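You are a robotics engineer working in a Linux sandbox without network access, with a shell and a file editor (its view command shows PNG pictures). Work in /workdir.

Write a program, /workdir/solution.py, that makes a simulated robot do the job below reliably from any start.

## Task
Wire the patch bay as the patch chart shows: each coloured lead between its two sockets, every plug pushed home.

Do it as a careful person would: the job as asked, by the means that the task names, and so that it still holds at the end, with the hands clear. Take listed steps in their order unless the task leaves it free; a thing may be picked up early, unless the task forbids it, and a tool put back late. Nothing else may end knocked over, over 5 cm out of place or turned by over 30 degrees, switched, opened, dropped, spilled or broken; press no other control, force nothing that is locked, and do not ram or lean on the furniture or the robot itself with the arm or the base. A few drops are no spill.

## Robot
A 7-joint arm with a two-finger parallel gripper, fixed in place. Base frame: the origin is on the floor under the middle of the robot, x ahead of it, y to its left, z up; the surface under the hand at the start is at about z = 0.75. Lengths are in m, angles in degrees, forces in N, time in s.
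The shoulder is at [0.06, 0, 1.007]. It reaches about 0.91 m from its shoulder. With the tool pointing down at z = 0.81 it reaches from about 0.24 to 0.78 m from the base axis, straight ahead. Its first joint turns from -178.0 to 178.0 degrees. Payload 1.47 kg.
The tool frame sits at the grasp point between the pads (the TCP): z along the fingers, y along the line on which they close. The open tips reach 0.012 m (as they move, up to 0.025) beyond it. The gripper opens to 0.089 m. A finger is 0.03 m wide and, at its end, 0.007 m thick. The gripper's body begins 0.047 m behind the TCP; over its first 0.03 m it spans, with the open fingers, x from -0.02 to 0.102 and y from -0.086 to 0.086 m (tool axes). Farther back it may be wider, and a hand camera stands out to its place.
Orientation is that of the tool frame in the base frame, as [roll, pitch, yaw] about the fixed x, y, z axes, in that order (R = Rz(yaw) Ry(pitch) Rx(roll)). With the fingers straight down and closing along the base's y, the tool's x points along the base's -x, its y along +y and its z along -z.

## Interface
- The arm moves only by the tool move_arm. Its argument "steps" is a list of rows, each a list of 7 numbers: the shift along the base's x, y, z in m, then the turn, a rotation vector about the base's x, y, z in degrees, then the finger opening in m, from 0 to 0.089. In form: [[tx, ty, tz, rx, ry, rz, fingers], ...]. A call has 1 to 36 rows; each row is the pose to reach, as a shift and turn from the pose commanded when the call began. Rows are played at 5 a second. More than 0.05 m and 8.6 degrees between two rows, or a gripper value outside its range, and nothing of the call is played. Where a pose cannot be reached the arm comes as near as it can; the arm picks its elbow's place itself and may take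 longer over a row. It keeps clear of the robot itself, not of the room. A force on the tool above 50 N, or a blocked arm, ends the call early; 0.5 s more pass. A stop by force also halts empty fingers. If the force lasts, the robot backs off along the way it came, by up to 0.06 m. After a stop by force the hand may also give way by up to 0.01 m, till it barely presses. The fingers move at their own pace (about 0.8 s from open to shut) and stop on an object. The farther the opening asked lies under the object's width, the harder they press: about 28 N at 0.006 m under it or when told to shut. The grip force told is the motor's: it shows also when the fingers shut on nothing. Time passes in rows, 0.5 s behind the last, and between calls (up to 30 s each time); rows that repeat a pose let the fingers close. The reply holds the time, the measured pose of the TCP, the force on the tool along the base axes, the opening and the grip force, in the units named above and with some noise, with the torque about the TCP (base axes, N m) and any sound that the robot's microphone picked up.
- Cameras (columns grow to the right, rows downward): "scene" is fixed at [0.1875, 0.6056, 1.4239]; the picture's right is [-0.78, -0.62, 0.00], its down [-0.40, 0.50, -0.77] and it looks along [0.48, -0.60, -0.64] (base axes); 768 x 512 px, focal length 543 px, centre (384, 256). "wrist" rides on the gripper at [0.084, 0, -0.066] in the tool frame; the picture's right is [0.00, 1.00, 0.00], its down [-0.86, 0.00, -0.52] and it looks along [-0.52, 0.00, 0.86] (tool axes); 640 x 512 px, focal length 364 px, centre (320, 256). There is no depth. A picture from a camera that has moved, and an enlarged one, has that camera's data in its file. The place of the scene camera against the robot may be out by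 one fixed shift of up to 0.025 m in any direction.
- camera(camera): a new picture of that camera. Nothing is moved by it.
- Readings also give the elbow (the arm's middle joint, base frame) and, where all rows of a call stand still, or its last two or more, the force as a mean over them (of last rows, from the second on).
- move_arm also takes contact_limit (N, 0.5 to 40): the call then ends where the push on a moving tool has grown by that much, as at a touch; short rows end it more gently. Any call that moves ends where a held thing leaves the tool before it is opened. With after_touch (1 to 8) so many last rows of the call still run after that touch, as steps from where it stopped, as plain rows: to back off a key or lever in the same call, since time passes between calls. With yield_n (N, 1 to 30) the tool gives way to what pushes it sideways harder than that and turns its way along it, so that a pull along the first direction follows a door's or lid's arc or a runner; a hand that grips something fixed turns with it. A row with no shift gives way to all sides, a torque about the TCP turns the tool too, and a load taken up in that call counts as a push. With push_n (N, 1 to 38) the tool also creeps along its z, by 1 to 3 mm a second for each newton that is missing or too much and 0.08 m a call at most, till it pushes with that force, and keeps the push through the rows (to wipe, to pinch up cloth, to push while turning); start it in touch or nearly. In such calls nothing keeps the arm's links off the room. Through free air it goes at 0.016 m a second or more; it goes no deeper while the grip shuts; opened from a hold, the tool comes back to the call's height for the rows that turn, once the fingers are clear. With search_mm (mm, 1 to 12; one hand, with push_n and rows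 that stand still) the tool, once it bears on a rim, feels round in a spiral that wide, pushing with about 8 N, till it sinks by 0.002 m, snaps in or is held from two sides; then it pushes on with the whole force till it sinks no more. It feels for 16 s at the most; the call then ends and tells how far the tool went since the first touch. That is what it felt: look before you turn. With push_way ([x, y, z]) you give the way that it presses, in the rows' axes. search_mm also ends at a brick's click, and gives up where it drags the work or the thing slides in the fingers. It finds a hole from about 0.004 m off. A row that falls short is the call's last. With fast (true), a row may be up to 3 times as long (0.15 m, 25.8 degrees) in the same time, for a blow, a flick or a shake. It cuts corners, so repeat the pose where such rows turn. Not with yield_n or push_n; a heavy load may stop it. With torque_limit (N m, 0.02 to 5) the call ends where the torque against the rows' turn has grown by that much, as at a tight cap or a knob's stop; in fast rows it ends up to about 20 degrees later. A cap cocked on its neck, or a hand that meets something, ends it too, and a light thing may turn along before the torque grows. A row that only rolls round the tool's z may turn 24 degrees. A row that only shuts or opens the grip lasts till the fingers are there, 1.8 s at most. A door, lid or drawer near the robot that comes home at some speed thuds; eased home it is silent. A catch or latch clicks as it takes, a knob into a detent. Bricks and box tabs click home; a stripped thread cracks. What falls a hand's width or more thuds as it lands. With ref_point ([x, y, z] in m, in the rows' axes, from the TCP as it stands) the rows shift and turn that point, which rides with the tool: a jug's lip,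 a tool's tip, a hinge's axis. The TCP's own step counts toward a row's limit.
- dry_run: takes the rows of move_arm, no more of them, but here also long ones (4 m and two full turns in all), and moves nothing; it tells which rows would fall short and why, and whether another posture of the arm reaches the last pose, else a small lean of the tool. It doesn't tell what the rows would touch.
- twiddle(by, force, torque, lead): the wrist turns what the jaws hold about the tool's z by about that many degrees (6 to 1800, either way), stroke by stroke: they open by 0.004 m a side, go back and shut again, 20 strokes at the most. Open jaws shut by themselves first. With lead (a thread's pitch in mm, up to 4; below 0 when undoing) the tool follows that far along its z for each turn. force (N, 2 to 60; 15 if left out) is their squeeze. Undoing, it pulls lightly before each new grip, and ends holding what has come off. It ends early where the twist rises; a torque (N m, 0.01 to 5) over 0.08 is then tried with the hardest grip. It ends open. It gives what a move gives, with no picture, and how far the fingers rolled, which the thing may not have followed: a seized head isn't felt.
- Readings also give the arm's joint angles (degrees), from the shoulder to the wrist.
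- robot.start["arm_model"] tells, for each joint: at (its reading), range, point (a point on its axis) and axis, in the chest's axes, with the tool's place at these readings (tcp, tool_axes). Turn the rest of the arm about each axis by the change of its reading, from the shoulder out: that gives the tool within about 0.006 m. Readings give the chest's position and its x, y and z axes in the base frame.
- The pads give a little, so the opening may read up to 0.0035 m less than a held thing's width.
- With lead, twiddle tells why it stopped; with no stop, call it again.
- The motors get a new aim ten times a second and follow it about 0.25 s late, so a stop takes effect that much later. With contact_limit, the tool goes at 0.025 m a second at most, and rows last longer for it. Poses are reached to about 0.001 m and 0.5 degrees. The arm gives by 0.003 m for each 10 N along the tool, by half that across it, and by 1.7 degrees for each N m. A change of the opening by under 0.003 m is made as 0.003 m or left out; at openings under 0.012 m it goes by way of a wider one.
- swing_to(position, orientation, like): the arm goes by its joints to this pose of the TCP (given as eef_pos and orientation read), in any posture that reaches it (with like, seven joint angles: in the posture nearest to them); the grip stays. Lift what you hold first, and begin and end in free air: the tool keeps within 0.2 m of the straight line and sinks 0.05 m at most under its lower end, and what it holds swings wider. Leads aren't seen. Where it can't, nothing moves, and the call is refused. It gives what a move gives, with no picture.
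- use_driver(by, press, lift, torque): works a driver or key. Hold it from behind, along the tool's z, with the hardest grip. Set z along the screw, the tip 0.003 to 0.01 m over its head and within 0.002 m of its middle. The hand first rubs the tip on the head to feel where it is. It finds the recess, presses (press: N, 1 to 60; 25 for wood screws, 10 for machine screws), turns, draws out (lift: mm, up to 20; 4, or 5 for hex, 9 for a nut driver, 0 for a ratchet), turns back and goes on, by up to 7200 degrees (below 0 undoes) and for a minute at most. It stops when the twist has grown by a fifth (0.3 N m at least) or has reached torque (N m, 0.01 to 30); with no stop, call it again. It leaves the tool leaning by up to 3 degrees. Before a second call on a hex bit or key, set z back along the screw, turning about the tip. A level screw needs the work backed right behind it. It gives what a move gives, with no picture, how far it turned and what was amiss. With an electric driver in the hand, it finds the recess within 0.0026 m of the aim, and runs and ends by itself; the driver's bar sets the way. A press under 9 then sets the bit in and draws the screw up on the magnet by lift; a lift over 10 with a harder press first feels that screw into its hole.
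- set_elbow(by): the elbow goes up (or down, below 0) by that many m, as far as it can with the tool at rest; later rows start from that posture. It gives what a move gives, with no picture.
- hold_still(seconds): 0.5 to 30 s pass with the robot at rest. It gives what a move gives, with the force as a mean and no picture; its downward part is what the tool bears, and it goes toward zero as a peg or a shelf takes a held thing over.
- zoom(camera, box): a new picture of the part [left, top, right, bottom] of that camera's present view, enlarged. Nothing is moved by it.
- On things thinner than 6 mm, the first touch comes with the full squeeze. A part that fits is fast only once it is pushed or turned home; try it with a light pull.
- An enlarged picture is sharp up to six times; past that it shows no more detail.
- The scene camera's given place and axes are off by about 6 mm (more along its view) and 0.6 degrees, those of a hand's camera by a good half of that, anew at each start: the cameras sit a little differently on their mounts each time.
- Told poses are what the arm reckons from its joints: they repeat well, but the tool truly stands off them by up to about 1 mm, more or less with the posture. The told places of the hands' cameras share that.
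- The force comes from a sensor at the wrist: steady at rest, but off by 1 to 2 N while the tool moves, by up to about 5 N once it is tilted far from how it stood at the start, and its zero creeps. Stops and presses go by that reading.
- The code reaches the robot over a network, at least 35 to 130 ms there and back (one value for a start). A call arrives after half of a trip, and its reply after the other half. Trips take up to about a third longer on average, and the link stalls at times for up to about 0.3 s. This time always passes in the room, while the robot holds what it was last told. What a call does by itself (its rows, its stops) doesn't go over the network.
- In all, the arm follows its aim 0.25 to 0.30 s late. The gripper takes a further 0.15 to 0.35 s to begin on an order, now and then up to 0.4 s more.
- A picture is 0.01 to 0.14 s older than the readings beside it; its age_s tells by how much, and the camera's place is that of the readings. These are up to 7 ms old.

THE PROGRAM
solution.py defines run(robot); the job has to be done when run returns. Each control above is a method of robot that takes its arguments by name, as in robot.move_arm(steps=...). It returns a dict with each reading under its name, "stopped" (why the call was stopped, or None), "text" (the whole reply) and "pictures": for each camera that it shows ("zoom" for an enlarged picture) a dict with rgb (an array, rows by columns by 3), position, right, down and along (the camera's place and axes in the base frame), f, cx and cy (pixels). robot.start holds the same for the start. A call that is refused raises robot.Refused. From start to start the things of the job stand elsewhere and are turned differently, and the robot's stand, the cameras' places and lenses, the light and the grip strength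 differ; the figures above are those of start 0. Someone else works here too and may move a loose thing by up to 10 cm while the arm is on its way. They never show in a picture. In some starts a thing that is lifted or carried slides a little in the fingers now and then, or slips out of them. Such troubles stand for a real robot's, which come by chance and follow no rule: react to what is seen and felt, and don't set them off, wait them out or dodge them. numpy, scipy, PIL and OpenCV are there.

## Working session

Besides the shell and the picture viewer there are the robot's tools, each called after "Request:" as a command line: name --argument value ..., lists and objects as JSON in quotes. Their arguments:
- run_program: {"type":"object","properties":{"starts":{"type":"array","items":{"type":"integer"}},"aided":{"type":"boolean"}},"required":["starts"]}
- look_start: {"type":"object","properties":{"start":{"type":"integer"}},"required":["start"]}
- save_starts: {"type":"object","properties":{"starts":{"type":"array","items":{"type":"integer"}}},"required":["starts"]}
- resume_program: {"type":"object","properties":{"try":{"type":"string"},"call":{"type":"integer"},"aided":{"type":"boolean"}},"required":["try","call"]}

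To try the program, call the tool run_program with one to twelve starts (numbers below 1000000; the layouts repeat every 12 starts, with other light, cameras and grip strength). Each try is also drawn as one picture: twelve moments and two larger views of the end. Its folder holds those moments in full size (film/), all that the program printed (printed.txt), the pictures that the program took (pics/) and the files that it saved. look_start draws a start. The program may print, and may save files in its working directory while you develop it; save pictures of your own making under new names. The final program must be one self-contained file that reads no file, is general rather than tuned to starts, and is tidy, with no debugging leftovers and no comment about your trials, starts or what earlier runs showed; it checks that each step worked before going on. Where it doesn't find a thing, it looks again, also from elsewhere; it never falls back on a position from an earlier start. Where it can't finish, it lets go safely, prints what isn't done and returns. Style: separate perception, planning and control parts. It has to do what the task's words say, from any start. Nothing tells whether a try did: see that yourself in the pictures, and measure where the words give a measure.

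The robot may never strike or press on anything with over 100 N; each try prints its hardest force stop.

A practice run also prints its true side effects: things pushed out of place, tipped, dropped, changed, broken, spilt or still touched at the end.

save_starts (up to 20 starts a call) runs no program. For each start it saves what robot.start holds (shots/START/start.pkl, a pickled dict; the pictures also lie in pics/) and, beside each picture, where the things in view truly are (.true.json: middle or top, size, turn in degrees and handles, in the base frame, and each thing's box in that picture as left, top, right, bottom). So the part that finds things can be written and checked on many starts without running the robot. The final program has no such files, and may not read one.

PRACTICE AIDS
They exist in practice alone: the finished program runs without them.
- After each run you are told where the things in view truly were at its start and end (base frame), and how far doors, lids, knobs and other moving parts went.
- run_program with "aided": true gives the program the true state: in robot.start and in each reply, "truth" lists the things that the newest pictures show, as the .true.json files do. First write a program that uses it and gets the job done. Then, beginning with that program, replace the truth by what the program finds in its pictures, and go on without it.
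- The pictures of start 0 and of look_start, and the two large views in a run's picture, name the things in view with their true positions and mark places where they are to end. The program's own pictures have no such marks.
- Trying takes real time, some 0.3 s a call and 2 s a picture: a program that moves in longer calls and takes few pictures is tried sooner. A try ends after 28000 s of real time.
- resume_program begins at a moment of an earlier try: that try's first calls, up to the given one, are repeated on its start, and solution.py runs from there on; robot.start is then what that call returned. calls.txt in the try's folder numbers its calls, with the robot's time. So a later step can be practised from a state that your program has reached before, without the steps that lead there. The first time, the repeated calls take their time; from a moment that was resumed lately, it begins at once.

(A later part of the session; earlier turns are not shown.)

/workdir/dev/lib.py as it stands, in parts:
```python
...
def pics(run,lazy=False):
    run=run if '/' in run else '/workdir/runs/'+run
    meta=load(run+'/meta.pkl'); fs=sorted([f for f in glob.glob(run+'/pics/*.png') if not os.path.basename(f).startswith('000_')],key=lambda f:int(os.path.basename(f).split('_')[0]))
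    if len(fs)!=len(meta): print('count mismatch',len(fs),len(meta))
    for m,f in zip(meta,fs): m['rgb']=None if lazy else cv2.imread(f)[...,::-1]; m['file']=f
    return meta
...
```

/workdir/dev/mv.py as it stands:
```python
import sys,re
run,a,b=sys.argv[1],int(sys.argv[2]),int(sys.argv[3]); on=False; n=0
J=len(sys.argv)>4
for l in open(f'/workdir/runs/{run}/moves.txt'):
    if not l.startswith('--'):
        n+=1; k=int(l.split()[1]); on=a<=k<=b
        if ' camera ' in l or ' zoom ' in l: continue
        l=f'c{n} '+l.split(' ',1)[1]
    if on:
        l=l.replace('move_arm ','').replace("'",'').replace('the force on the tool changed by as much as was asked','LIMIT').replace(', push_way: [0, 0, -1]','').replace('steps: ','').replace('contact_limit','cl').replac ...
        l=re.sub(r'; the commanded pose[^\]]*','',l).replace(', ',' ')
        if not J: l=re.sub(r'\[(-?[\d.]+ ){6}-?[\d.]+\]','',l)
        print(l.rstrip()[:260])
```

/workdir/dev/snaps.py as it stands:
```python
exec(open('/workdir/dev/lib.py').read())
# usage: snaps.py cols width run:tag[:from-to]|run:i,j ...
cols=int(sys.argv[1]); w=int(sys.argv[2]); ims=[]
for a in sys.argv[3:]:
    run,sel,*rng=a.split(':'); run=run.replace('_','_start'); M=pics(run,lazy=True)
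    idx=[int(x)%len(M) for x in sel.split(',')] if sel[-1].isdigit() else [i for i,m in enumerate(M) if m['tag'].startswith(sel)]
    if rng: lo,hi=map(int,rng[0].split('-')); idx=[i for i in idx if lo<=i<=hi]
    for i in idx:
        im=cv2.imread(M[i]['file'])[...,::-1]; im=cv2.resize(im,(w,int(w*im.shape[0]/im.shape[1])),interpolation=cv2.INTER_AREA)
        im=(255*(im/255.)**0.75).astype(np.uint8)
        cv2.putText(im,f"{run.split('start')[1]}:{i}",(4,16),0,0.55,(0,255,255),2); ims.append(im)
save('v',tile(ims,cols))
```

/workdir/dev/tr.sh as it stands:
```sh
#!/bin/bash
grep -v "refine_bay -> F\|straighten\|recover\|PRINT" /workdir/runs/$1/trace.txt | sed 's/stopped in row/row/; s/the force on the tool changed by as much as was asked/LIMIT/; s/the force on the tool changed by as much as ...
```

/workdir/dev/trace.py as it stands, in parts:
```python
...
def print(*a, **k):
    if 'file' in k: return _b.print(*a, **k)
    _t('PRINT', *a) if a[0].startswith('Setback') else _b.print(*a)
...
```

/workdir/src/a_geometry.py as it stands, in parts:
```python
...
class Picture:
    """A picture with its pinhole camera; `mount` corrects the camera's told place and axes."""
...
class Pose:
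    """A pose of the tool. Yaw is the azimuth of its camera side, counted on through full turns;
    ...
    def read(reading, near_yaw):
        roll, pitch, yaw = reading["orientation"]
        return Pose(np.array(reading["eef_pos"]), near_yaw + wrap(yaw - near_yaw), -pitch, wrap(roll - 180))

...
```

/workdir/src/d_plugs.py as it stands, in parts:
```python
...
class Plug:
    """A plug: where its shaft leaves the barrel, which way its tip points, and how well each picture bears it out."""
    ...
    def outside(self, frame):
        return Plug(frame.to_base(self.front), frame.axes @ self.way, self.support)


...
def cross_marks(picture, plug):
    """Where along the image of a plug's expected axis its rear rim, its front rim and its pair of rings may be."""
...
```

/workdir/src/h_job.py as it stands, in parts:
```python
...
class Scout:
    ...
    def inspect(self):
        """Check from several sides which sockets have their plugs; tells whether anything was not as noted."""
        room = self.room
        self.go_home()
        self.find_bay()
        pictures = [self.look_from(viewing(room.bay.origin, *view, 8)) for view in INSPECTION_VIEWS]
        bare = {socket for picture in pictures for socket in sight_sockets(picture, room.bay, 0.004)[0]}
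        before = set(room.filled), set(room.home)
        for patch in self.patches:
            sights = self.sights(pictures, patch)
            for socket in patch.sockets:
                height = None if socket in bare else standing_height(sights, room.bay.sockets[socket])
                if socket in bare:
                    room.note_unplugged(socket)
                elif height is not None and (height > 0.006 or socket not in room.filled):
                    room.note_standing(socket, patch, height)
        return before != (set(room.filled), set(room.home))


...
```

```bash
cd /workdir && dev/tr.sh 019_start47 14 999 110 | grep -v "held 3 \[\|find ->" | awk '{printf "%s | ", $0} END {print ""}' | sed 's/note_standing/ST/g; s/note_unplugged/UNPL/g; s/P(//g; s/ \[[01]\.[0-9]*\])//g; s/standing_height ->/sh/g' ; python3 dev/snaps.py 5 384 019_47:snap
```

```text
#14 move_lead red [0.481 0.137 0.761] az167 dr-6 [[0.408 -0.514 0.757 ] az-60 dr0 ) [0.3 -0.283  | #17 draw_out [0.583 0.114 0.767 ] | #17 SETBACK out of reach ['move_lead', 'move_lead', 'lay', 'set_down', 'let_go', 'move'] | #18 find_bay | #20 move_lead blue [0.726 -0.260 0.756 ] az-148 dr0 [[0.452 -0.228 0.757 ] az-100 dr0 ) [0.429 0 | #25 insert blue 6 [0.448 -0.228 0.756 ] az-108 dr1 | #31 held 2 [0. -0. -0.4] 0.1 | #31 ST 6 blue 0.011 | #33 insert blue 13 [0.396 -0.043 0.755] az175 dr8 | #39 held 2 None | #39 SETBACK the plug does not show between the fingers ['insert', 'enter', 'check_hold'] | #40 put_down | #40 find_bay | #42 insert blue 13 [0.449 0.021 0.756 ] az103 dr0 | #48 held 2 [0.7 0. -0.3] 0.2 | #48 ST 13 blue 0.011 | #50 move_lead white [0.608 0.293 0.765] az162 dr-12 [[0.451 -0.232 0.757 ] az-100 dr0 ) [0.429 0 | #55 insert white 5 [0.448 -0.231 0.758 ] az-105 dr-0 | #63 held 2 [0.1 -0.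 -0. ] 0.0 | #63 ST 5 white 0.012 | #64 held 2 [1. -0. 0.4] 0.1 | #65 reseat 5 | #65 unplug 5 | #65 UNPL 5 | #67 clear_hole [0.684 -0.044 0.804] | #70 held 2 [-0.4 0. -0.2] 0.0 | #70 ST 5 white 0.012 | #72 insert white 12 [0.399 -0.018 0.760] az-175 dr15 | #78 held 2 [-0.1 0. 0.1] 0.0 | #78 ST 12 white 0.010 | #80 move_lead purple [0.473 -0.344 0.756] az-170 dr-0 [[0.452 -0.196 0.757 ] az-100 dr0 ) [0.430 | #85 insert purple 4 [0.435 -0.208 0.756] az-132 dr0 | #91 held 2 [-0.4 -0. -0.9] 0.1 | #91 ST 4 purple 0.011 | #93 insert purple 15 [0.406 0.084 0.768] az162 dr-23 | #99 held 2 [0.4 0. -0.3] 0.0 | #99 ST 15 purple 0.011 | #101 move_lead green [0.448 0.277 0.756] az153 dr-0 [[0.455 -0.120 0.757 ] az-100 dr0 ) [0.433 0 | #106 insert green 3 [0.451 -0.118 0.756] az-112 dr-0 | #112 held 2 [2.2 -0. -1.4] 0.4 | #112 ST 3 green 0.012 | #114 insert green 9 [0.402 0.077 0.756] az168 dr-0 | #120 held 2 [0.3 0. -0.1] 0.0 | #120 ST 9 green 0.011 | #122 move_lead yellow [0.551 -0.269 0.758] az-167 dr-1 [[0.458 -0.048 0.757 ] az-100 dr0 ) [0.43 | #127 insert yellow 1 [0.454 -0.05 0.757] az-114 dr0 | #133 held 2 [0.3 -0. -0.7] 0.2 | #133 ST 1 yellow 0.011 | #135 insert yellow 10 [0.405 0.145 0.756 ] az-179 dr1 | #141 held 2 [-0.6 -0. 0.3] 0.1 | #141 ST 10 yellow 0.012 | #143 move_lead red [0.410 -0.512 0.758 ] az-57 dr0 [[0.459 -0.012 0.757 ] az-100 dr0 ) [0.437 0. | #148 insert red 0 [0.462 -0.014 0.756] az-96 dr3 | #153 held 3 None | #153 SETBACK the plug does not show between the fingers ['insert', 'enter', 'take_aim', 'check_hold'] | #154 put_down | #154 find_bay | #156 move_lead red [0.402 0.003 0.759] az143 dr-4 [[0.460 -0.012 0.757 ] az-100 dr0 ) [0.438 0.3 | #161 move_lead red [0.466 -0.012 0.756] az-114 dr1 [[0.460 -0.012 0.757 ] az-100 dr0 ) [0.438 0. | #166 insert red 0 [0.464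 -0.011 0.759] az-106 dr12 | #172 held 2 [-0. 0. 0.1] 0.0 | #172 ST 0 red 0.011 | #177 put_down | #179 insert red 8 [0.476 0.271 0.758] az107 dr-1 | #185 held 2 [0.1 0. -0.5] 0.0 | #185 ST 8 red 0.010 | #186 inspect | #186 find_bay | #191 sh None | #191 sh None | #191 UNPL 1 | #191 UNPL 10 | #191 sh None | #191 sh None | #191 sh None | #191 sh None | #191 sh None | #191 sh None | #191 UNPL 6 | #191 UNPL 13 | #191 inspect -> True | #198 inspect | #198 find_bay | #204 sh 0.000 | #204 sh None | #204 sh 0.000 | #204 ST 1 yellow 0.000 | #204 sh 0.000 | #204 ST 10 yellow 0.000 | #204 sh 0.000 | #204 sh 0.000 | #204 sh 0.000 | #204 sh 0.000 | #204 sh None | #204 sh 0.000 | #204 sh 0.000 | #204 ST 6 blue 0.000 | #204 sh 0.000 | #204 ST 13 blue 0.000 | #204 inspect -> True | #205 END 8 home 3 setbacks 1964.7 | 
```

View /workdir/tmp/v.png

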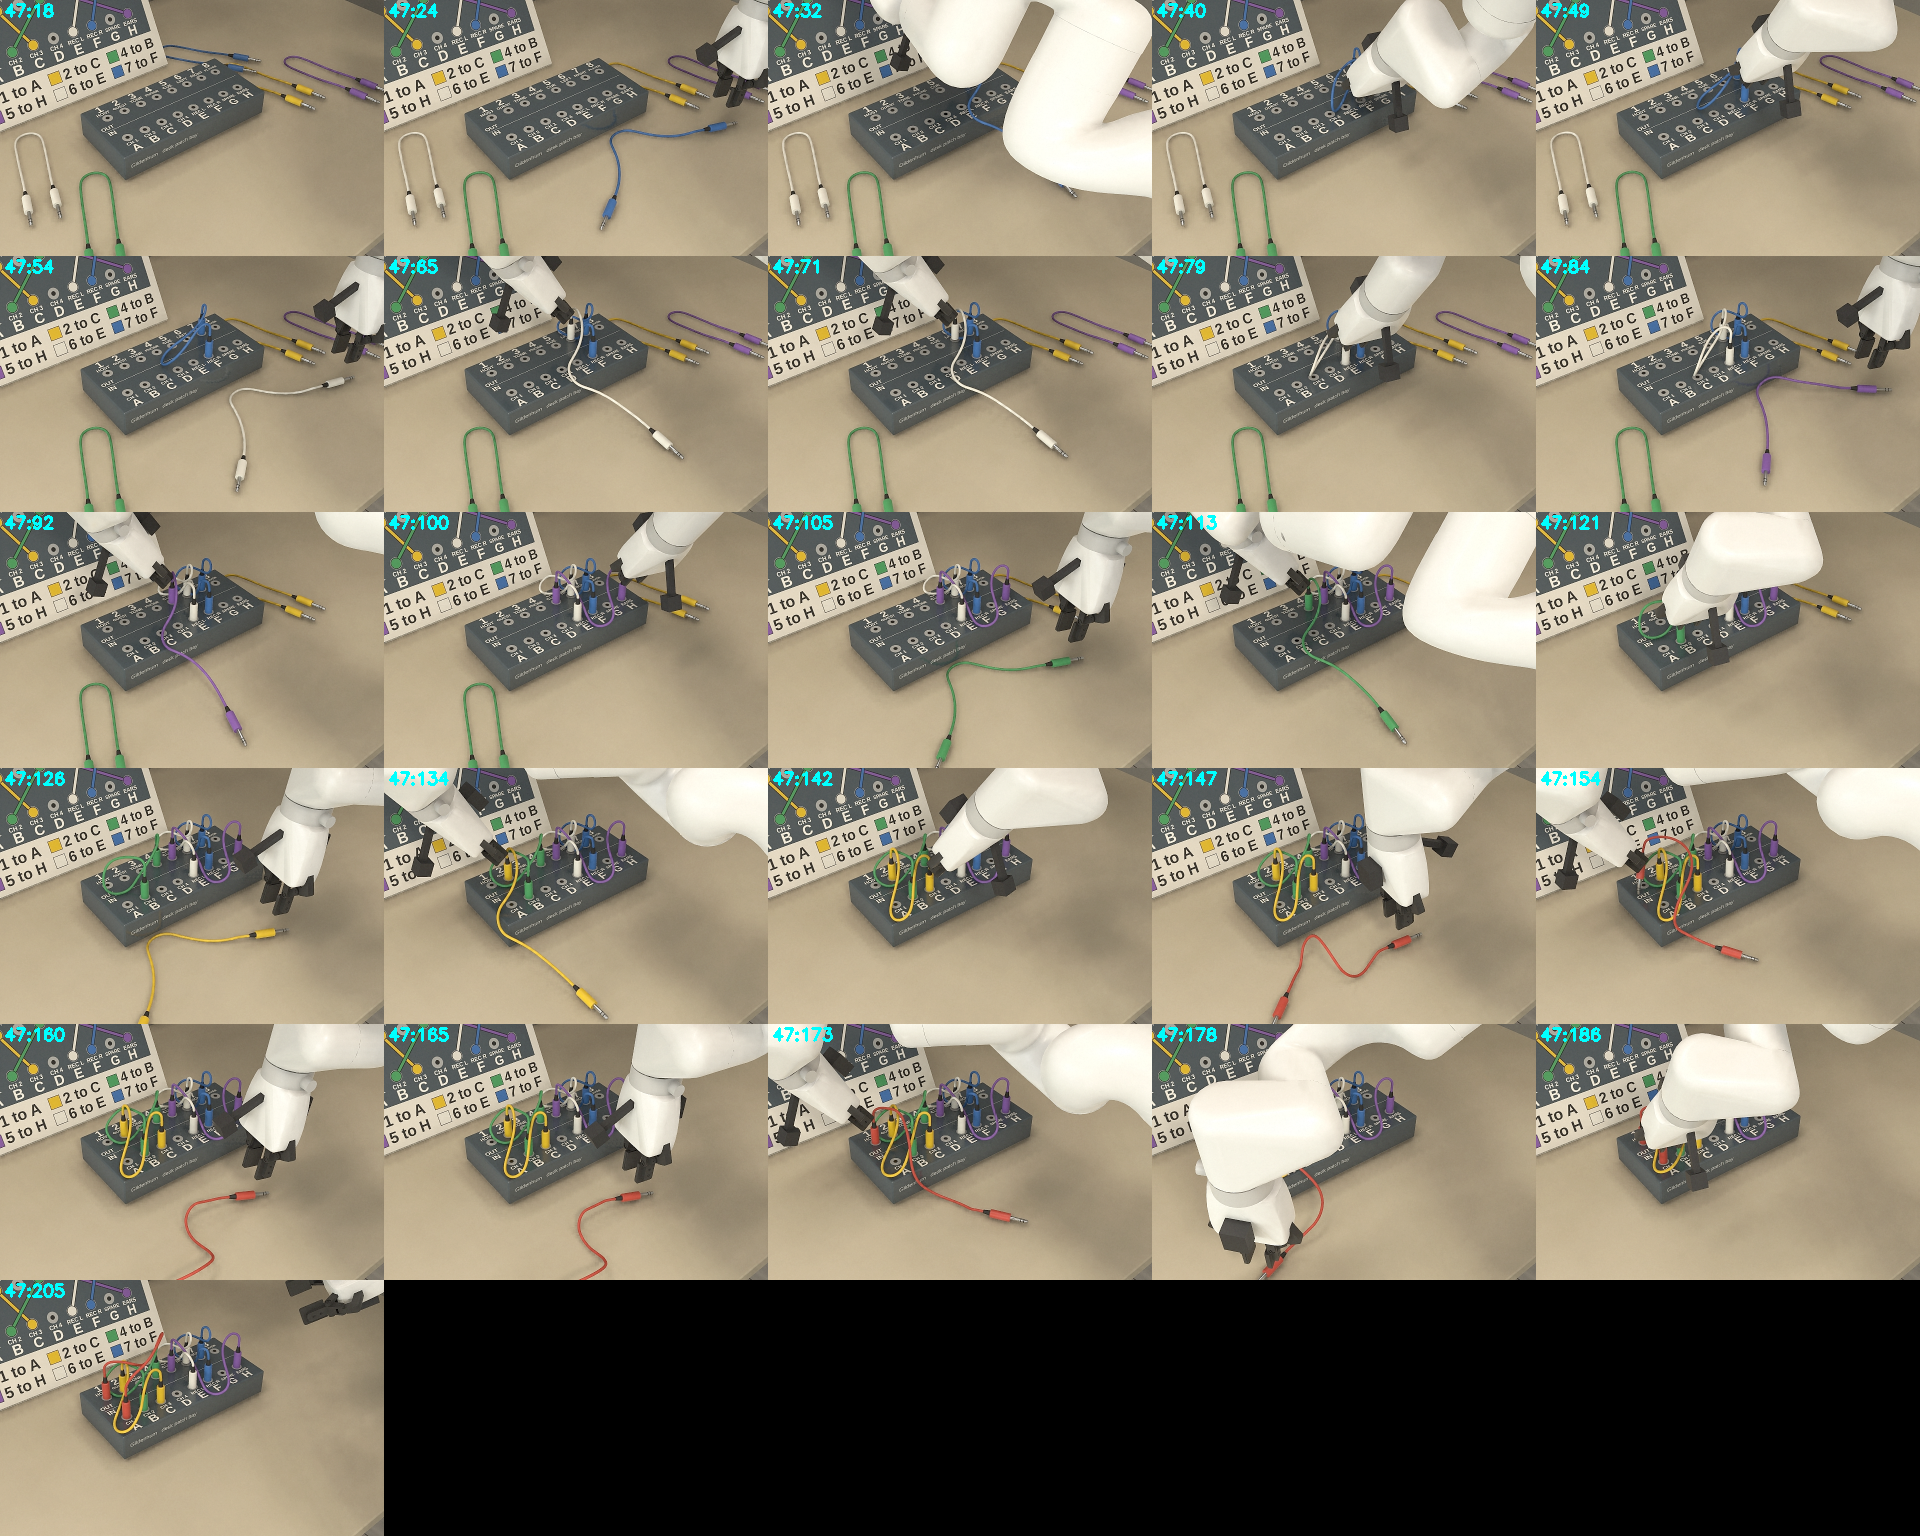

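```bash
cd /workdir && cat > dev/t.sh <<'EOF'
#!/bin/bash
/workdir/dev/tr.sh $1 ${2:-14} ${3:-999} ${4:-100} | grep -v "held . \[\|${5:-find ->}" | sed 's/ \[\[.*//' | awk '{printf "%s | ", $0} END {print ""}' | sed "s/note_standing/ST/g; s/note_unplugged/UNPL/g; s/P(//g; s/ \[[01]\.[0-9]*\])//g; s/standing_height ->/sh/g; s/'//g; s/ \]/]/g"
EOF
chmod +x dev/t.sh; for s in 36 37 38 39 40 41 42 43 44 45 46 47; do echo $s $(grep "refine_bay" runs/019_start$s/trace.txt | sed -n '1p;$p' | sed 's/refine_bay ->//; s/  */ /g'); done; for s in 38 40 46; do echo == $s; dev/t.sh 019_start$s 14 125; done;  python3 dev/snaps.py 4 480 019_47:39,153,64,70 019_37:39 019_38:35,55,64 019_40:99,100 019_43:94,95 019_46:106,112,118,124
```

```text
36 #0 F([ 0.6194 -0.055 0.8077] -6.5) #175 F([ 0.6218 -0.055 0.8058] -7.0)
37 #0 F([ 0.5692 -0.0426 0.8002] 2.0) #200 F([ 0.5702 -0.0409 0.8047] 2.1)
38 #0 F([0.5605 0.0491 0.8035] 12.2) #129 F([0.5588 0.0527 0.8051] 12.1)
39 #0 F([ 0.6047 -0.059 0.8071] -5.1) #19 F([ 0.5669 -0.0375 0.8028] -21.6)
40 #0 F([ 0.5812 -0.0547 0.8033] -5.8) #177 F([ 0.5791 -0.0516 0.805 ] -5.7)
41 #0 F([ 0.5493 -0.0425 0.8102] 3.5) #23 F([ 0.5492 -0.0408 0.8053] 3.3)
42 #0 F([ 0.6385 -0.058 0.8007] 0.2) #23 F([ 0.6368 -0.0617 0.8046] 0.1)
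43 #0 F([0.5523 0.0505 0.8022] -1.3) #159 F([0.5501 0.0474 0.8049] -1.7)
44 #0 F([ 0.5411 -0.0514 0.8101] 2.2) #23 F([ 0.5385 -0.0535 0.8055] 2.4)
45 #0 F([ 0.6181 -0.1653 0.8045] 0.3) #25 F([ 0.611 -0.1653 0.8054] 0.8)
46 #0 F([0.5789 0.0467 0.8037] 3.9) #137 F([0.5749 0.0451 0.8043] 3.8)
47 #0 F([0.6546 0.0124 0.7985] -2.3) #200 F([0.6521 0.0103 0.8037] -2.2)
== 38
#14 move_lead blue [0.563 -0.187 0.756] az-180 dr-0 [[0.419 -0.229 0.757] az-100 dr0 ) | #19 insert blue 6 [0.412 -0.232 0.756] az-91 dr0 | #27 ST 6 blue 0.011 | #29 insert blue 13 [0.323 -0.039 0.756] az-179 dr2 | #35 held 2 None | #35 SETBACK the plug does not show between the fingers [insert, enter, check_hold] | #36 put_down | #36 find_bay | #38 insert blue 13 [0.355 0.012 0.756] az125 dr0 | #44 held 2 None | #44 SETBACK the plug does not show between the fingers [insert, enter, check_hold] | #45 put_down | #45 find_bay | #50 put_down | #52 insert blue 13 [0.402 0.036 0.756] az99 dr0 | #55 SETBACK the plug has been moved [insert, pick_up] | #56 find_bay | #58 insert blue 13 [0.397 0.056 0.756] az91 dr-0 | #64 held 2 None | #64 SETBACK the plug does not show between the fingers [insert, enter, check_hold] | #65 put_down | #65 find_bay | #70 put_down | #72 unplug 6 | #72 UNPL 6 | #74 move_lead blue [0.421 -0.075 0.756] az-150 dr0 [[0.418 -0.229 0.757] az-100 dr0 )  | #77 draw_out [0.500 -0.029 0.761] | #78 find_bay | #80 insert blue 6 [0.429 -0.249 0.757] az-81 dr13 | #88 ST 6 blue 0.012 | #93 put_down | #98 put_down | #103 put_down | #105 move_lead white [0.661 0.388 0.76] az167 dr-3 [[0.372 -0.202 0.757] az-100 dr0 ) P | #110 move_lead white [0.377 -0.200 0.758] az-74 dr0 [[0.372 -0.202 0.757] az-100 dr0 ) | #115 move_lead white [0.367 0.126 0.757] az67 dr2 [[0.372 -0.202 0.757] az-100 dr0 )  | #120 move_lead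 white [0.366 -0.203 0.758] az-113 dr3 [[0.372 -0.202 0.757] az-100 dr0  | #125 insert white 5 [0.363 -0.191 0.775] az-114 dr9 | 
== 40
#14 move_lead blue [0.657 -0.311 0.756] az-150 dr0 [[0.364 -0.278 0.757] az-100 dr0 ) P | #19 insert blue 6 [0.361 -0.277 0.756] az-114 dr4 | #25 ST 6 blue 0.011 | #27 insert blue 13 [0.321 -0.086 0.756] az169 dr1 | #33 ST 13 blue 0.011 | #35 move_lead white [0.605 0.270 0.758] az179 dr-0 [[0.367 -0.242 0.757] az-100 dr0 )  | #40 insert white 5 [0.363 -0.238 0.757] az-117 dr2 | #46 ST 5 white 0.011 | #49 insert white 12 [0.321 -0.065 0.760] az179 dr15 | #55 ST 12 white 0.012 | #57 move_lead purple [0.491 -0.467 0.756] az176 dr0 [[0.371 -0.206 0.757] az-100 dr0 )  | #62 insert purple 4 [0.366 -0.204 0.756] az-115 dr4 | #68 ST 4 purple 0.012 | #70 reseat 4 | #70 unplug 4 | #70 UNPL 4 | #72 clear_hole [0.610 -0.072 0.804] | #75 ST 4 purple 0.012 | #77 reseat 4 | #77 unplug 4 | #77 UNPL 4 | #79 clear_hole [0.610 -0.072 0.804] | #84 clear_hole [0.610 -0.072 0.804] | #87 ST 4 purple 0.019 | #89 reseat 4 | #89 unplug 4 | #89 UNPL 4 | #91 clear_hole [0.610 -0.072 0.804] | #96 clear_hole [0.610 -0.072 0.805] | #99 held 2 None | #99 SETBACK the plug does not show between the fingers [reseat, enter, check_hold] | #100 put_down | #100 find_bay | #110 inspect | #110 find_bay | #112 SETBACK out of reach [inspect, look_from, travel, move] | #113 find_bay | #121 inspect | #121 find_bay | #123 SETBACK out of reach [inspect, look_from, travel, move] | #124 find_bay | 
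== 46
#14 move_lead blue [0.546 -0.196 0.756] az-176 dr0 [[0.395 -0.174 0.757] az-100 dr0 ) P | #19 insert blue 6 [0.388 -0.175 0.756] az-105 dr2 | #25 ST 6 blue 0.011 | #27 insert blue 13 [0.325 -0.020 0.756] az173 dr0 | #33 ST 13 blue 0.012 | #35 move_lead white [0.534 0.397 0.784] az152 dr-19 [[0.393 -0.138 0.757] az-100 dr0 )  | #40 insert white 5 [0.400 -0.139 0.756] az-73 dr1 | #46 ST 5 white 0.011 | #48 reseat 5 | #48 unplug 5 | #48 UNPL 5 | #50 clear_hole [0.611 -0.007 0.804] | #53 ST 5 white 0.011 | #55 insert white 12 [0.402 -0.038 0.764] az165 dr26 | #61 ST 12 white 0.011 | #63 move_lead purple [0.663 -0.259 0.757] az173 dr0 [[0.393 -0.142 0.757] az-100 dr0 )  | #68 move_lead purple [0.464 0.187 0.756] az57 dr0 [[0.393 -0.142 0.757] az-100 dr0 )  | #73 insert purple 4 [0.390 -0.143 0.756] az-105 dr3 | #79 ST 4 purple 0.012 | #81 reseat 4 | #81 unplug 4 | #81 UNPL 4 | #83 clear_hole [0.609 0.028 0.804] | #86 ST 4 purple 0.011 | #88 reseat 4 | #88 unplug 4 | #88 UNPL 4 | #90 clear_hole [0.609 0.028 0.804] | #93 ST 4 purple 0.011 | #95 reseat 4 | #95 unplug 4 | #95 UNPL 4 | #97 clear_hole [0.609 0.028 0.804] | #100 ST 4 purple 0.012 | #102 insert purple 15 [0.323 -0.012 0.756] az-168 dr4 | #105 SETBACK row 5: LIMIT [insert, move] | #106 put_down | #106 find_bay | #111 put_down | #111 SETBACK row 14: LIMIT [put_down, move] | #112 put_down | #112 find_bay | #117 put_down | #117 SETBACK the plug slipped out of the fingers [put_down, move] | #118 find_bay | #123 SETBACK row 15: LIMIT [pick_up, move_until_touch, move] | #124 find_bay | 
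```

View /workdir/tmp/v.png

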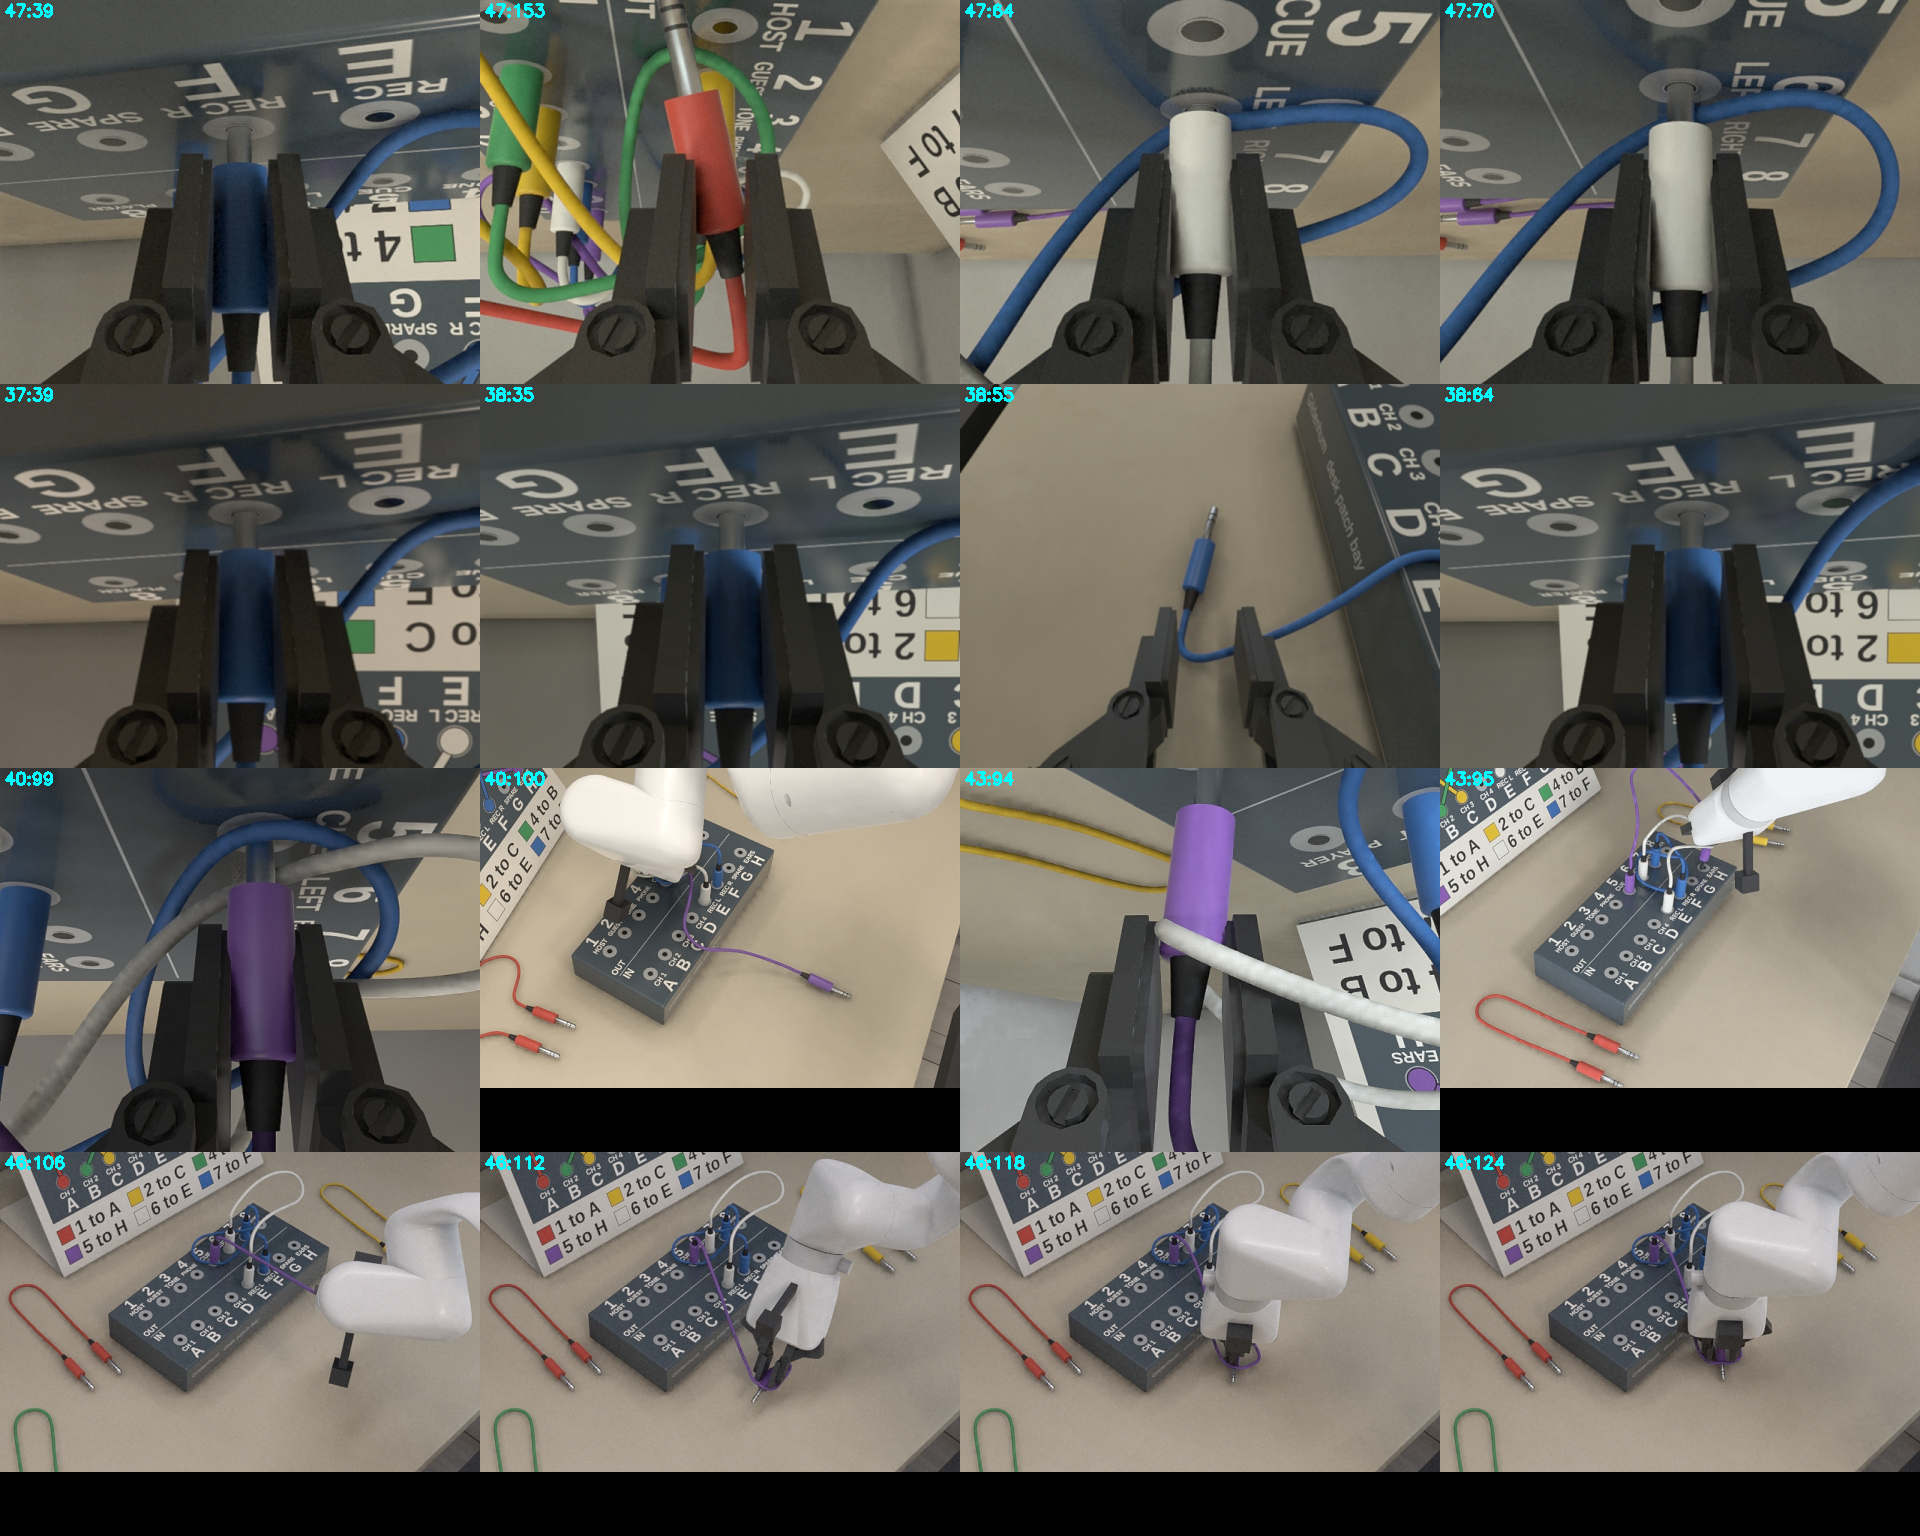

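```bash
cd /workdir && python3 dev/mv.py 019_start39 17 17 | sed 's/\[mf.*//' | cut -c1-110 | head -40; cat > tmp/k2.py <<'EOF'
exec(open('/workdir/dev/lib.py').read())
for run,i in (('019_start47',39),('019_start37',39),('019_start38',35)):
    M=pics(run,True); m=M[i]; m['rgb']=cv2.imread(m['file'])[...,::-1]; P=Picture(m,m['mount']); pose=Pose.read(m,0)
    print([[(round(a*1000,1),round(float(b),2)) for a,b in c] for c in cross_marks(P,Plug(*m['expected']).outside(pose))])
EOF
python3 tmp/k2.py | sed 's/np.float64//g'
```

```text
c42 17 {17 cl: 5} [0.4229 -0.1906 0.7794] [-179.8 -19.8 -15.4] [-0.4 1.4 1.7] 0.0256
c43 17 {3} [0.4229 -0.1907 0.7794] [-179.8 -19.8 -15.4] [0.3 0.7 0.5] 0.0139  
-- draw_out [ 0.5166 -0.2168  0.7558]
c44 17 {15} [0.5097 -0.2147 0.8541] [-180.0 52.2 -15.4] [-0.7 -0.3 -0.5] 0.0139
c45 17 {7} [0.4951 -0.2085 0.868] [-179.5 49.5 -15.1] [-0.5 -0.2 -0.6] 0.0139  
c46 17 {7} [0.4916 -0.2082 0.8886] [-179.8 47.1 -15.3] [-0.1 -0.3 -1.2] 0.0139  
c47 17 {7} [0.488 -0.2064 0.9082] [-179.7 44.3 -15.1] [2.7 -0.8 -3.9] 0.0139  
c48 17 {7} [0.4839 -0.2057 0.9275] [-179.9 42.1 -15.1] [3.5 -1.0 -5.7] 0.0139  
c49 17 {7} [0.4793 -0.2043 0.9477] [-179.8 40.1 -15.3] [3.7 -1.1 -7.5] 0.0139  
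c50 17 {7} [0.4745 -0.2029 0.9678] [-179.6 38.1 -15.0] [2.7 -0.7 -7.4] 0.0139  
c51 17 {7} [0.4706 -0.2017 0.9873] [-179.9 36.2 -15.2] [2.4 -0.8 -8.6] 0.0139  
c52 17 {7} [0.4664 -0.2006 1.0099] [-179.8 34.3 -15.0] [1.9 -0.2 -9.0] 0.0137  
c53 17 {7} [0.4629 -0.1994 1.0307] [179.9 33.0 -15.4] [1.2 -0.3 -8.9] 0.0139  
c54 17 {7} [0.4584 -0.1981 1.051] [-179.9 31.0 -15.2] [1.2 -0.1 -10.3] 0.0137  
c55 17 {7} [0.454 -0.197 1.0703] [-179.6 29.6 -15.2] [0.8 0.8 -13.4] 0.0137  
c56 17 {7} [0.4498 -0.1959 1.0949] [-179.8 28.2 -15.3] [-0.5 -0.1 -0.8] 0.0137  
c57 17 {7} [0.4448 -0.195 1.1107] [-179.6 26.8 -15.2] [-0.6 -0.1 -1.0] 0.0137  
c58 17 {7} [0.4409 -0.1942 1.1312] [-179.9 25.7 -15.4] [-0.4 -0.1 -0.9] 0.0137  
c59 17 {7} [0.4366 -0.1925 1.1505] [-179.8 24.4 -15.3] [-0.5 -0.1 -0.9] 0.0137  
c60 17 {7} [0.4326 -0.1915 1.1712] [-179.5 23.2 -15.2] [-0.6 0.0 -0.9] 0.0137  
c61 17 {36} [0.3846 -0.1717 1.0578] [179.9 -19.7 80.2] [0.0 1.0 -1.0] 0.0137
c62 17 {14} [0.391 -0.2796 0.8942] [-179.9 -19.8 80.1] [0.0 0.9 -1.2] 0.0137
c63 17 {6 cl: 5} [0.3935 -0.3123 0.7952] [-179.9 -19.8 80.2] [0.1 0.9 -1.2] 0.0137
c64 17 {5 cl: 5} [0.3933 -0.3127 0.7838] [-179.9 -19.9 80.1] [0.1 0.7 -0.4] 0.0137
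c65 17 {3} [0.3932 -0.3126 0.7838] [-179.9 -19.9 80.1] [0.2 0.8 -0.7] 0.0256  
c66 17 {7 cl: 8} [0.39 -0.3329 0.8399] [-179.9 -19.9 80.1] [0.2 1.0 -1.0] 0.0256
[[((-33.7), 1.41), ((-24.3), 0.05), ((-14.5), 0.05), ((-16.6), 0.05)], [((18.7), 0.73), ((16.3), 0.54), ((15.0), 0.5), ((19.9), 0.44)], [((17.9), 0.32), ((22.9), 0.12), ((12.8), 0.05), ((33.0), 0.01)]]
[[((-33.8), 1.86), ((-15.6), 0.03), ((-17.3), 0.03), ((-18.6), 0.02)], [((16.6), 0.62), ((19.1), 0.61), ((17.8), 0.58), ((19.9), 0.56)], [((18.0), 0.27), ((23.0), 0.09), ((13.0), 0.05), ((14.9), 0.03)]]
[[((-34.0), 1.88), ((-17.2), 0.03), ((-17.7), 0.03), ((-14.2), 0.03)], [((16.2), 0.87), ((18.4), 0.74), ((19.9), 0.59), ((14.7), 0.51)], [((17.7), 0.31), ((22.6), 0.13), ((12.7), 0.04), ((9.6), 0.02)]]
```

View /workdir/runs/019_start39/film.png

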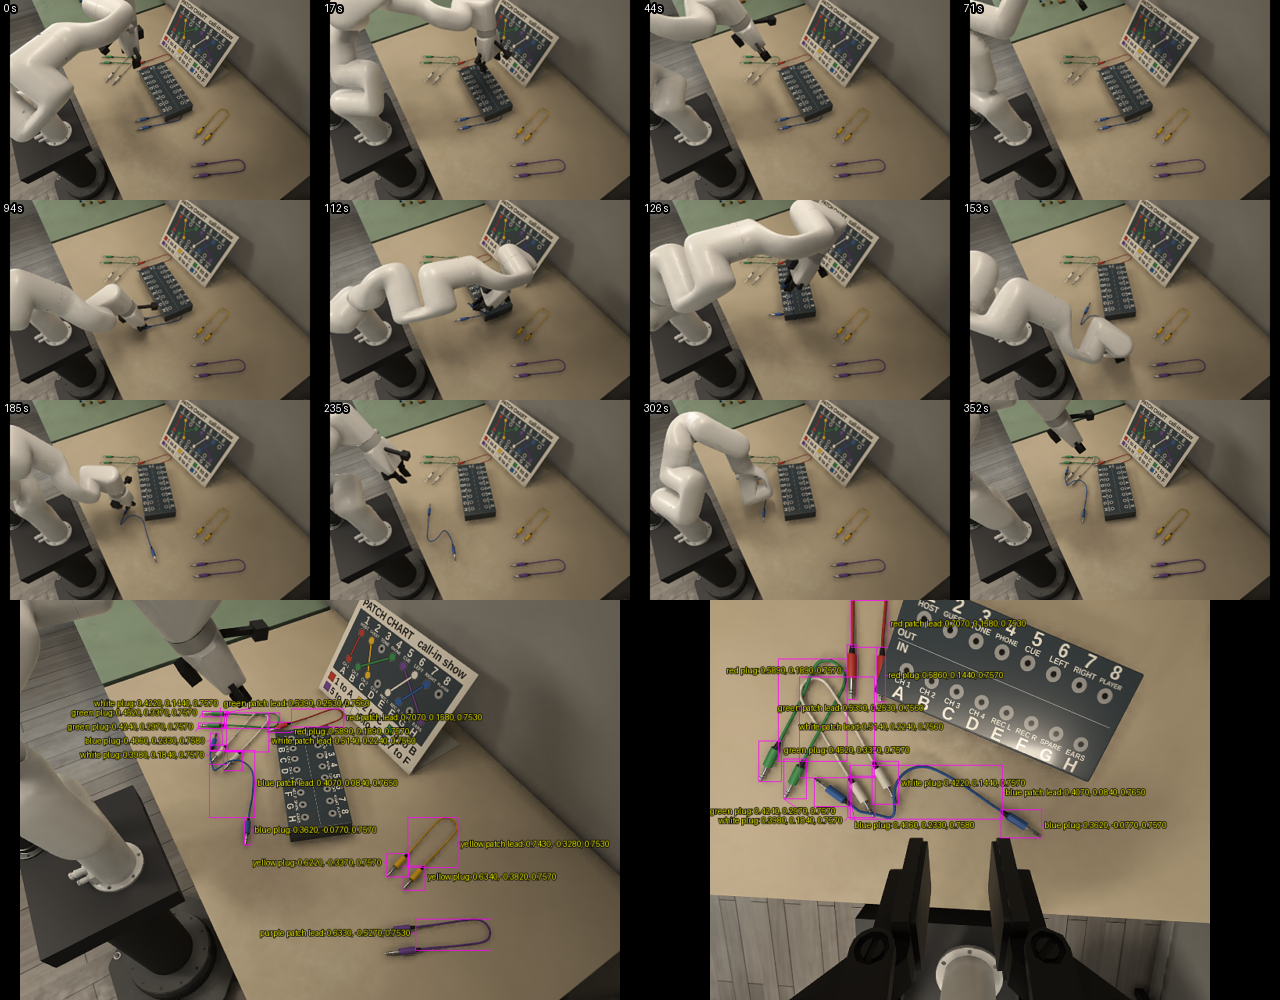

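```bash
cd /workdir && dev/t.sh 019_start38 88 126 130 XXX; echo; dev/t.sh 019_start37 14 999 | cut -c1-2600; echo;  dev/t.sh 019_start36 14 183 | cut -c1-2200;  python3 dev/snaps.py 6 320 019_38:snap:85-140 019_36:snap:100-183
```

```text
#88 ST 6 blue 0.012 | #90 find -> [[0.416 -0.042 0.756] az-142 dr0] | #93 put_down | #95 find -> [[0.420 -0.010 0.756] az-165 dr-0] | #98 put_down | #100 find -> [[0.402 0.028 0.756] az-172 dr0] | #103 put_down | #105 find -> [[0.661 0.388 0.76] az167 dr-3 [0.650 0.344 0.759] az167 dr-3] | #105 move_lead white [0.661 0.388 0.76] az167 dr-3 [[0.372 -0.202 0.757] az-100 dr0 ) [0.316 0.192 0.757] az102 dr | #110 find -> [[0.385 0.135 0.757] az65 dr2 [0.377 -0.200 0.758] az-74 dr0] | #110 move_lead white [0.377 -0.200 0.758] az-74 dr0 [[0.372 -0.202 0.757] az-100 dr0 ) [0.316 0.192 0.757] az102  | #115 find -> [[0.367 0.126 0.757] az67 dr2 [0.380 -0.203 0.758] az-69 dr2] | #115 move_lead white [0.367 0.126 0.757] az67 dr2 [[0.372 -0.202 0.757] az-100 dr0 ) [0.316 0.192 0.757] az102 dr0 | #120 find -> [[0.324 0.096 0.759] az125 dr12 [0.366 -0.203 0.758] az-113 dr3] | #120 move_lead white [0.366 -0.203 0.758] az-113 dr3 [[0.372 -0.202 0.757] az-100 dr0 ) [0.316 0.192 0.757] az102 | #125 find -> [[0.363 -0.191 0.775] az-114 dr9 [0.333 0.096 0.759] az124 dr13] | #125 insert white 5 [0.363 -0.191 0.775] az-114 dr9 | 

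#14 move_lead red [0.405 0.135 0.756] az172 dr-0 [[0.408 -0.514 0.757] az-60 dr0 ) [0 | #17 draw_out [0.558 0.117 0.757] | #18 find_bay | #20 move_lead blue [0.568 -0.289 0.756] az173 dr0 [[0.385 -0.255 0.757] az-100 dr0 )  | #25 insert blue 6 [0.384 -0.256 0.756] az-107 dr3 | #31 ST 6 blue 0.014 | #33 insert blue 13 [0.321 -0.094 0.756] az170 dr0 | #39 held 2 None | #39 SETBACK the plug does not show between the fingers [insert, enter, check_hold] | #40 put_down | #40 find_bay | #42 insert blue 13 [0.363 -0.044 0.756] az112 dr0 | #50 ST 13 blue 0.011 | #52 move_lead white [0.646 0.305 0.764] az169 dr-12 [[0.383 -0.219 0.757] az-100 dr0 )  | #57 insert white 5 [0.362 -0.241 0.757] az-126 dr-0 | #63 ST 5 white 0.013 | #65 reseat 5 | #65 unplug 5 | #65 UNPL 5 | #67 clear_hole [0.605 -0.093 0.805] | #70 ST 5 white 0.013 | #72 reseat 5 | #72 unplug 5 | #72 UNPL 5 | #74 clear_hole [0.606 -0.093 0.805] | #77 ST 5 white 0.013 | #79 reseat 5 | #79 unplug 5 | #79 UNPL 5 | #81 clear_hole [0.606 -0.093 0.805] | #84 ST 5 white 0.013 | #86 reseat 5 | #86 unplug 5 | #86 UNPL 5 | #88 clear_hole [0.606 -0.093 0.805] | #91 ST 5 white 0.012 | #93 reseat 5 | #93 unplug 5 | #93 UNPL 5 | #95 clear_hole [0.605 -0.093 0.805] | #98 ST 5 white 0.011 | #100 reseat 5 | #100 unplug 5 | #100 UNPL 5 | #102 clear_hole [0.606 -0.093 0.805] | #105 ST 5 white 0.013 | #107 reseat 5 | #107 unplug 5 | #107 UNPL 5 | #109 clear_hole [0.605 -0.093 0.805] | #112 ST 5 white 0.013 | #114 reseat 5 | #114 unplug 5 | #114 UNPL 5 | #116 clear_hole [0.605 -0.093 0.805] | #119 ST 5 white 0.011 | #121 reseat 5 | #121 unplug 5 | #121 UNPL 5 | #123 clear_hole [0.606 -0.093 0.805] | #126 ST 5 white 0.011 | #128 reseat 5 | #128 unplug 5 | #128 UNPL 5 | #130 clear_hole [0.605 -0.093 0.805] | #133 ST 5 white 0.014 | #135 reseat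 5 | #135 unplug 5 | #135 UNPL 5 | #137 clear_hole [0.605 -0.093 0.805] | #140 ST 5 white 0.013 | #142 reseat 5 | #142 unplug 5 | #142 UNPL 5 | #144 clear_hole [0.605 -0.093 0.805] | #147 ST 5 white 0.013 | #150 move_lead purple [0.609 -0.503 0.756] az-164 dr-0 [[0.317 -0.186 0.757] az-100 dr0 | #155 insert purple 4 [0.307 -0.187 0.759] az-112 dr16 | #161 ST 4 purple 0.012 | #163 insert purple 15 [0.315 -0.038 0.756] az178 dr-0 | #166 SETBACK out of reach [insert, move] | #167 put_down | #167 find_bay | #169 insert purple 15 [0.387 0.115 0.756] az119 dr0 | #175 ST 15 purple 0.012 | #177 move_lead green [0.453 0.342 0.756] az-150 dr0 [[0.317 -0.190 0.757] az-100 dr0 ) | #182 insert green 3 [0.310 -0.198 0.756] az-109 dr5 | #188 ST 3 green 0.011 | #190 insert green 9 [0.315 -0.009 0.756] 

#17 move_lead blue [0.540 -0.303 0.756] az180 dr0 [[0.404 -0.279 0.757] az-100 dr0 )  | #22 insert blue 6 [0.401 -0.279 0.756] az-117 dr2 | #28 ST 6 blue 0.010 | #30 insert blue 13 [0.363 -0.091 0.756] az169 dr0 | #40 ST 13 blue 0.011 | #42 move_lead white [0.460 0.198 0.758] az-180 dr-1 [[0.408 -0.243 0.757] az-100 dr0 )  | #47 insert white 5 [0.403 -0.242 0.756] az-118 dr0 | #53 ST 5 white 0.012 | #55 reseat 5 | #55 unplug 5 | #55 UNPL 5 | #57 clear_hole [0.648 -0.112 0.804] | #60 ST 5 white 0.011 | #62 reseat 5 | #62 unplug 5 | #62 UNPL 5 | #64 clear_hole [0.648 -0.112 0.804] | #67 ST 5 white 0.011 | #69 reseat 5 | #69 unplug 5 | #69 UNPL 5 | #71 clear_hole [0.648 -0.112 0.804] | #74 ST 5 white 0.013 | #76 reseat 5 | #76 unplug 5 | #76 UNPL 5 | #78 clear_hole [0.648 -0.112 0.804] | #81 ST 5 white 0.011 | #83 reseat 5 | #83 unplug 5 | #83 UNPL 5 | #85 clear_hole [0.647 -0.112 0.804] | #88 ST 5 white 0.011 | #90 reseat 5 | #90 unplug 5 | #90 UNPL 5 | #92 clear_hole [0.648 -0.112 0.804]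 | #95 ST 5 white 0.012 | #97 reseat 5 | #97 unplug 5 | #97 UNPL 5 | #99 clear_hole [0.647 -0.112 0.804] | #102 ST 5 white 0.012 | #104 reseat 5 | #104 unplug 5 | #104 UNPL 5 | #106 clear_hole [0.647 -0.112 0.804] | #109 ST 5 white 0.012 | #111 reseat 5 | #111 unplug 5 | #111 UNPL 5 | #113 clear_hole [0.647 -0.112 0.804] | #116 ST 5 white 0.011 | #118 reseat 5 | #118 unplug 5 | #118 UNPL 5 | #120 clear_hole [0.647 -0.112 0.804] | #123 ST 5 white 0.011 | #125 reseat 5 | #125 unplug 5 | #125 UNPL 5 | #127 clear_hole [0.648 -0.112 0.804] | #130 ST 5 white 0.011 | #132 reseat 5 | #132 unplug 5 | #132 UNPL 5 | #134 clear_hole [0.647 -0.112 0.804] | #137 ST 5 white 0.013 | #140 move_lead purple [0.457 -0.378 0.758] az-172 dr-0 [[0.408 -0.247 0.757] az-100 dr0 | #145 insert purple 4 [0.398 -0.244 0.756] az-132 dr0 | #151 ST 4 purple 0.010 | #153 insert purple 15 [0.374 0.029 0.756] az161 dr6 | #159 ST 15 purple 0.011 | #161 move_lead green [0.480 0.346 0.756] az178 dr0 [[0.317 -0.157 0.757] az-100 dr0 ) P | #166 move_lead green [0.363 0.168 0.756] az59 dr2 [[0.317 -0.157 0.757] az-100 dr0 ) [ | #171 insert green 3 [0.306 -0.157 0.756] az-106 dr1 | #177 ST 3 green 0.010 | #179 insert gree
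```

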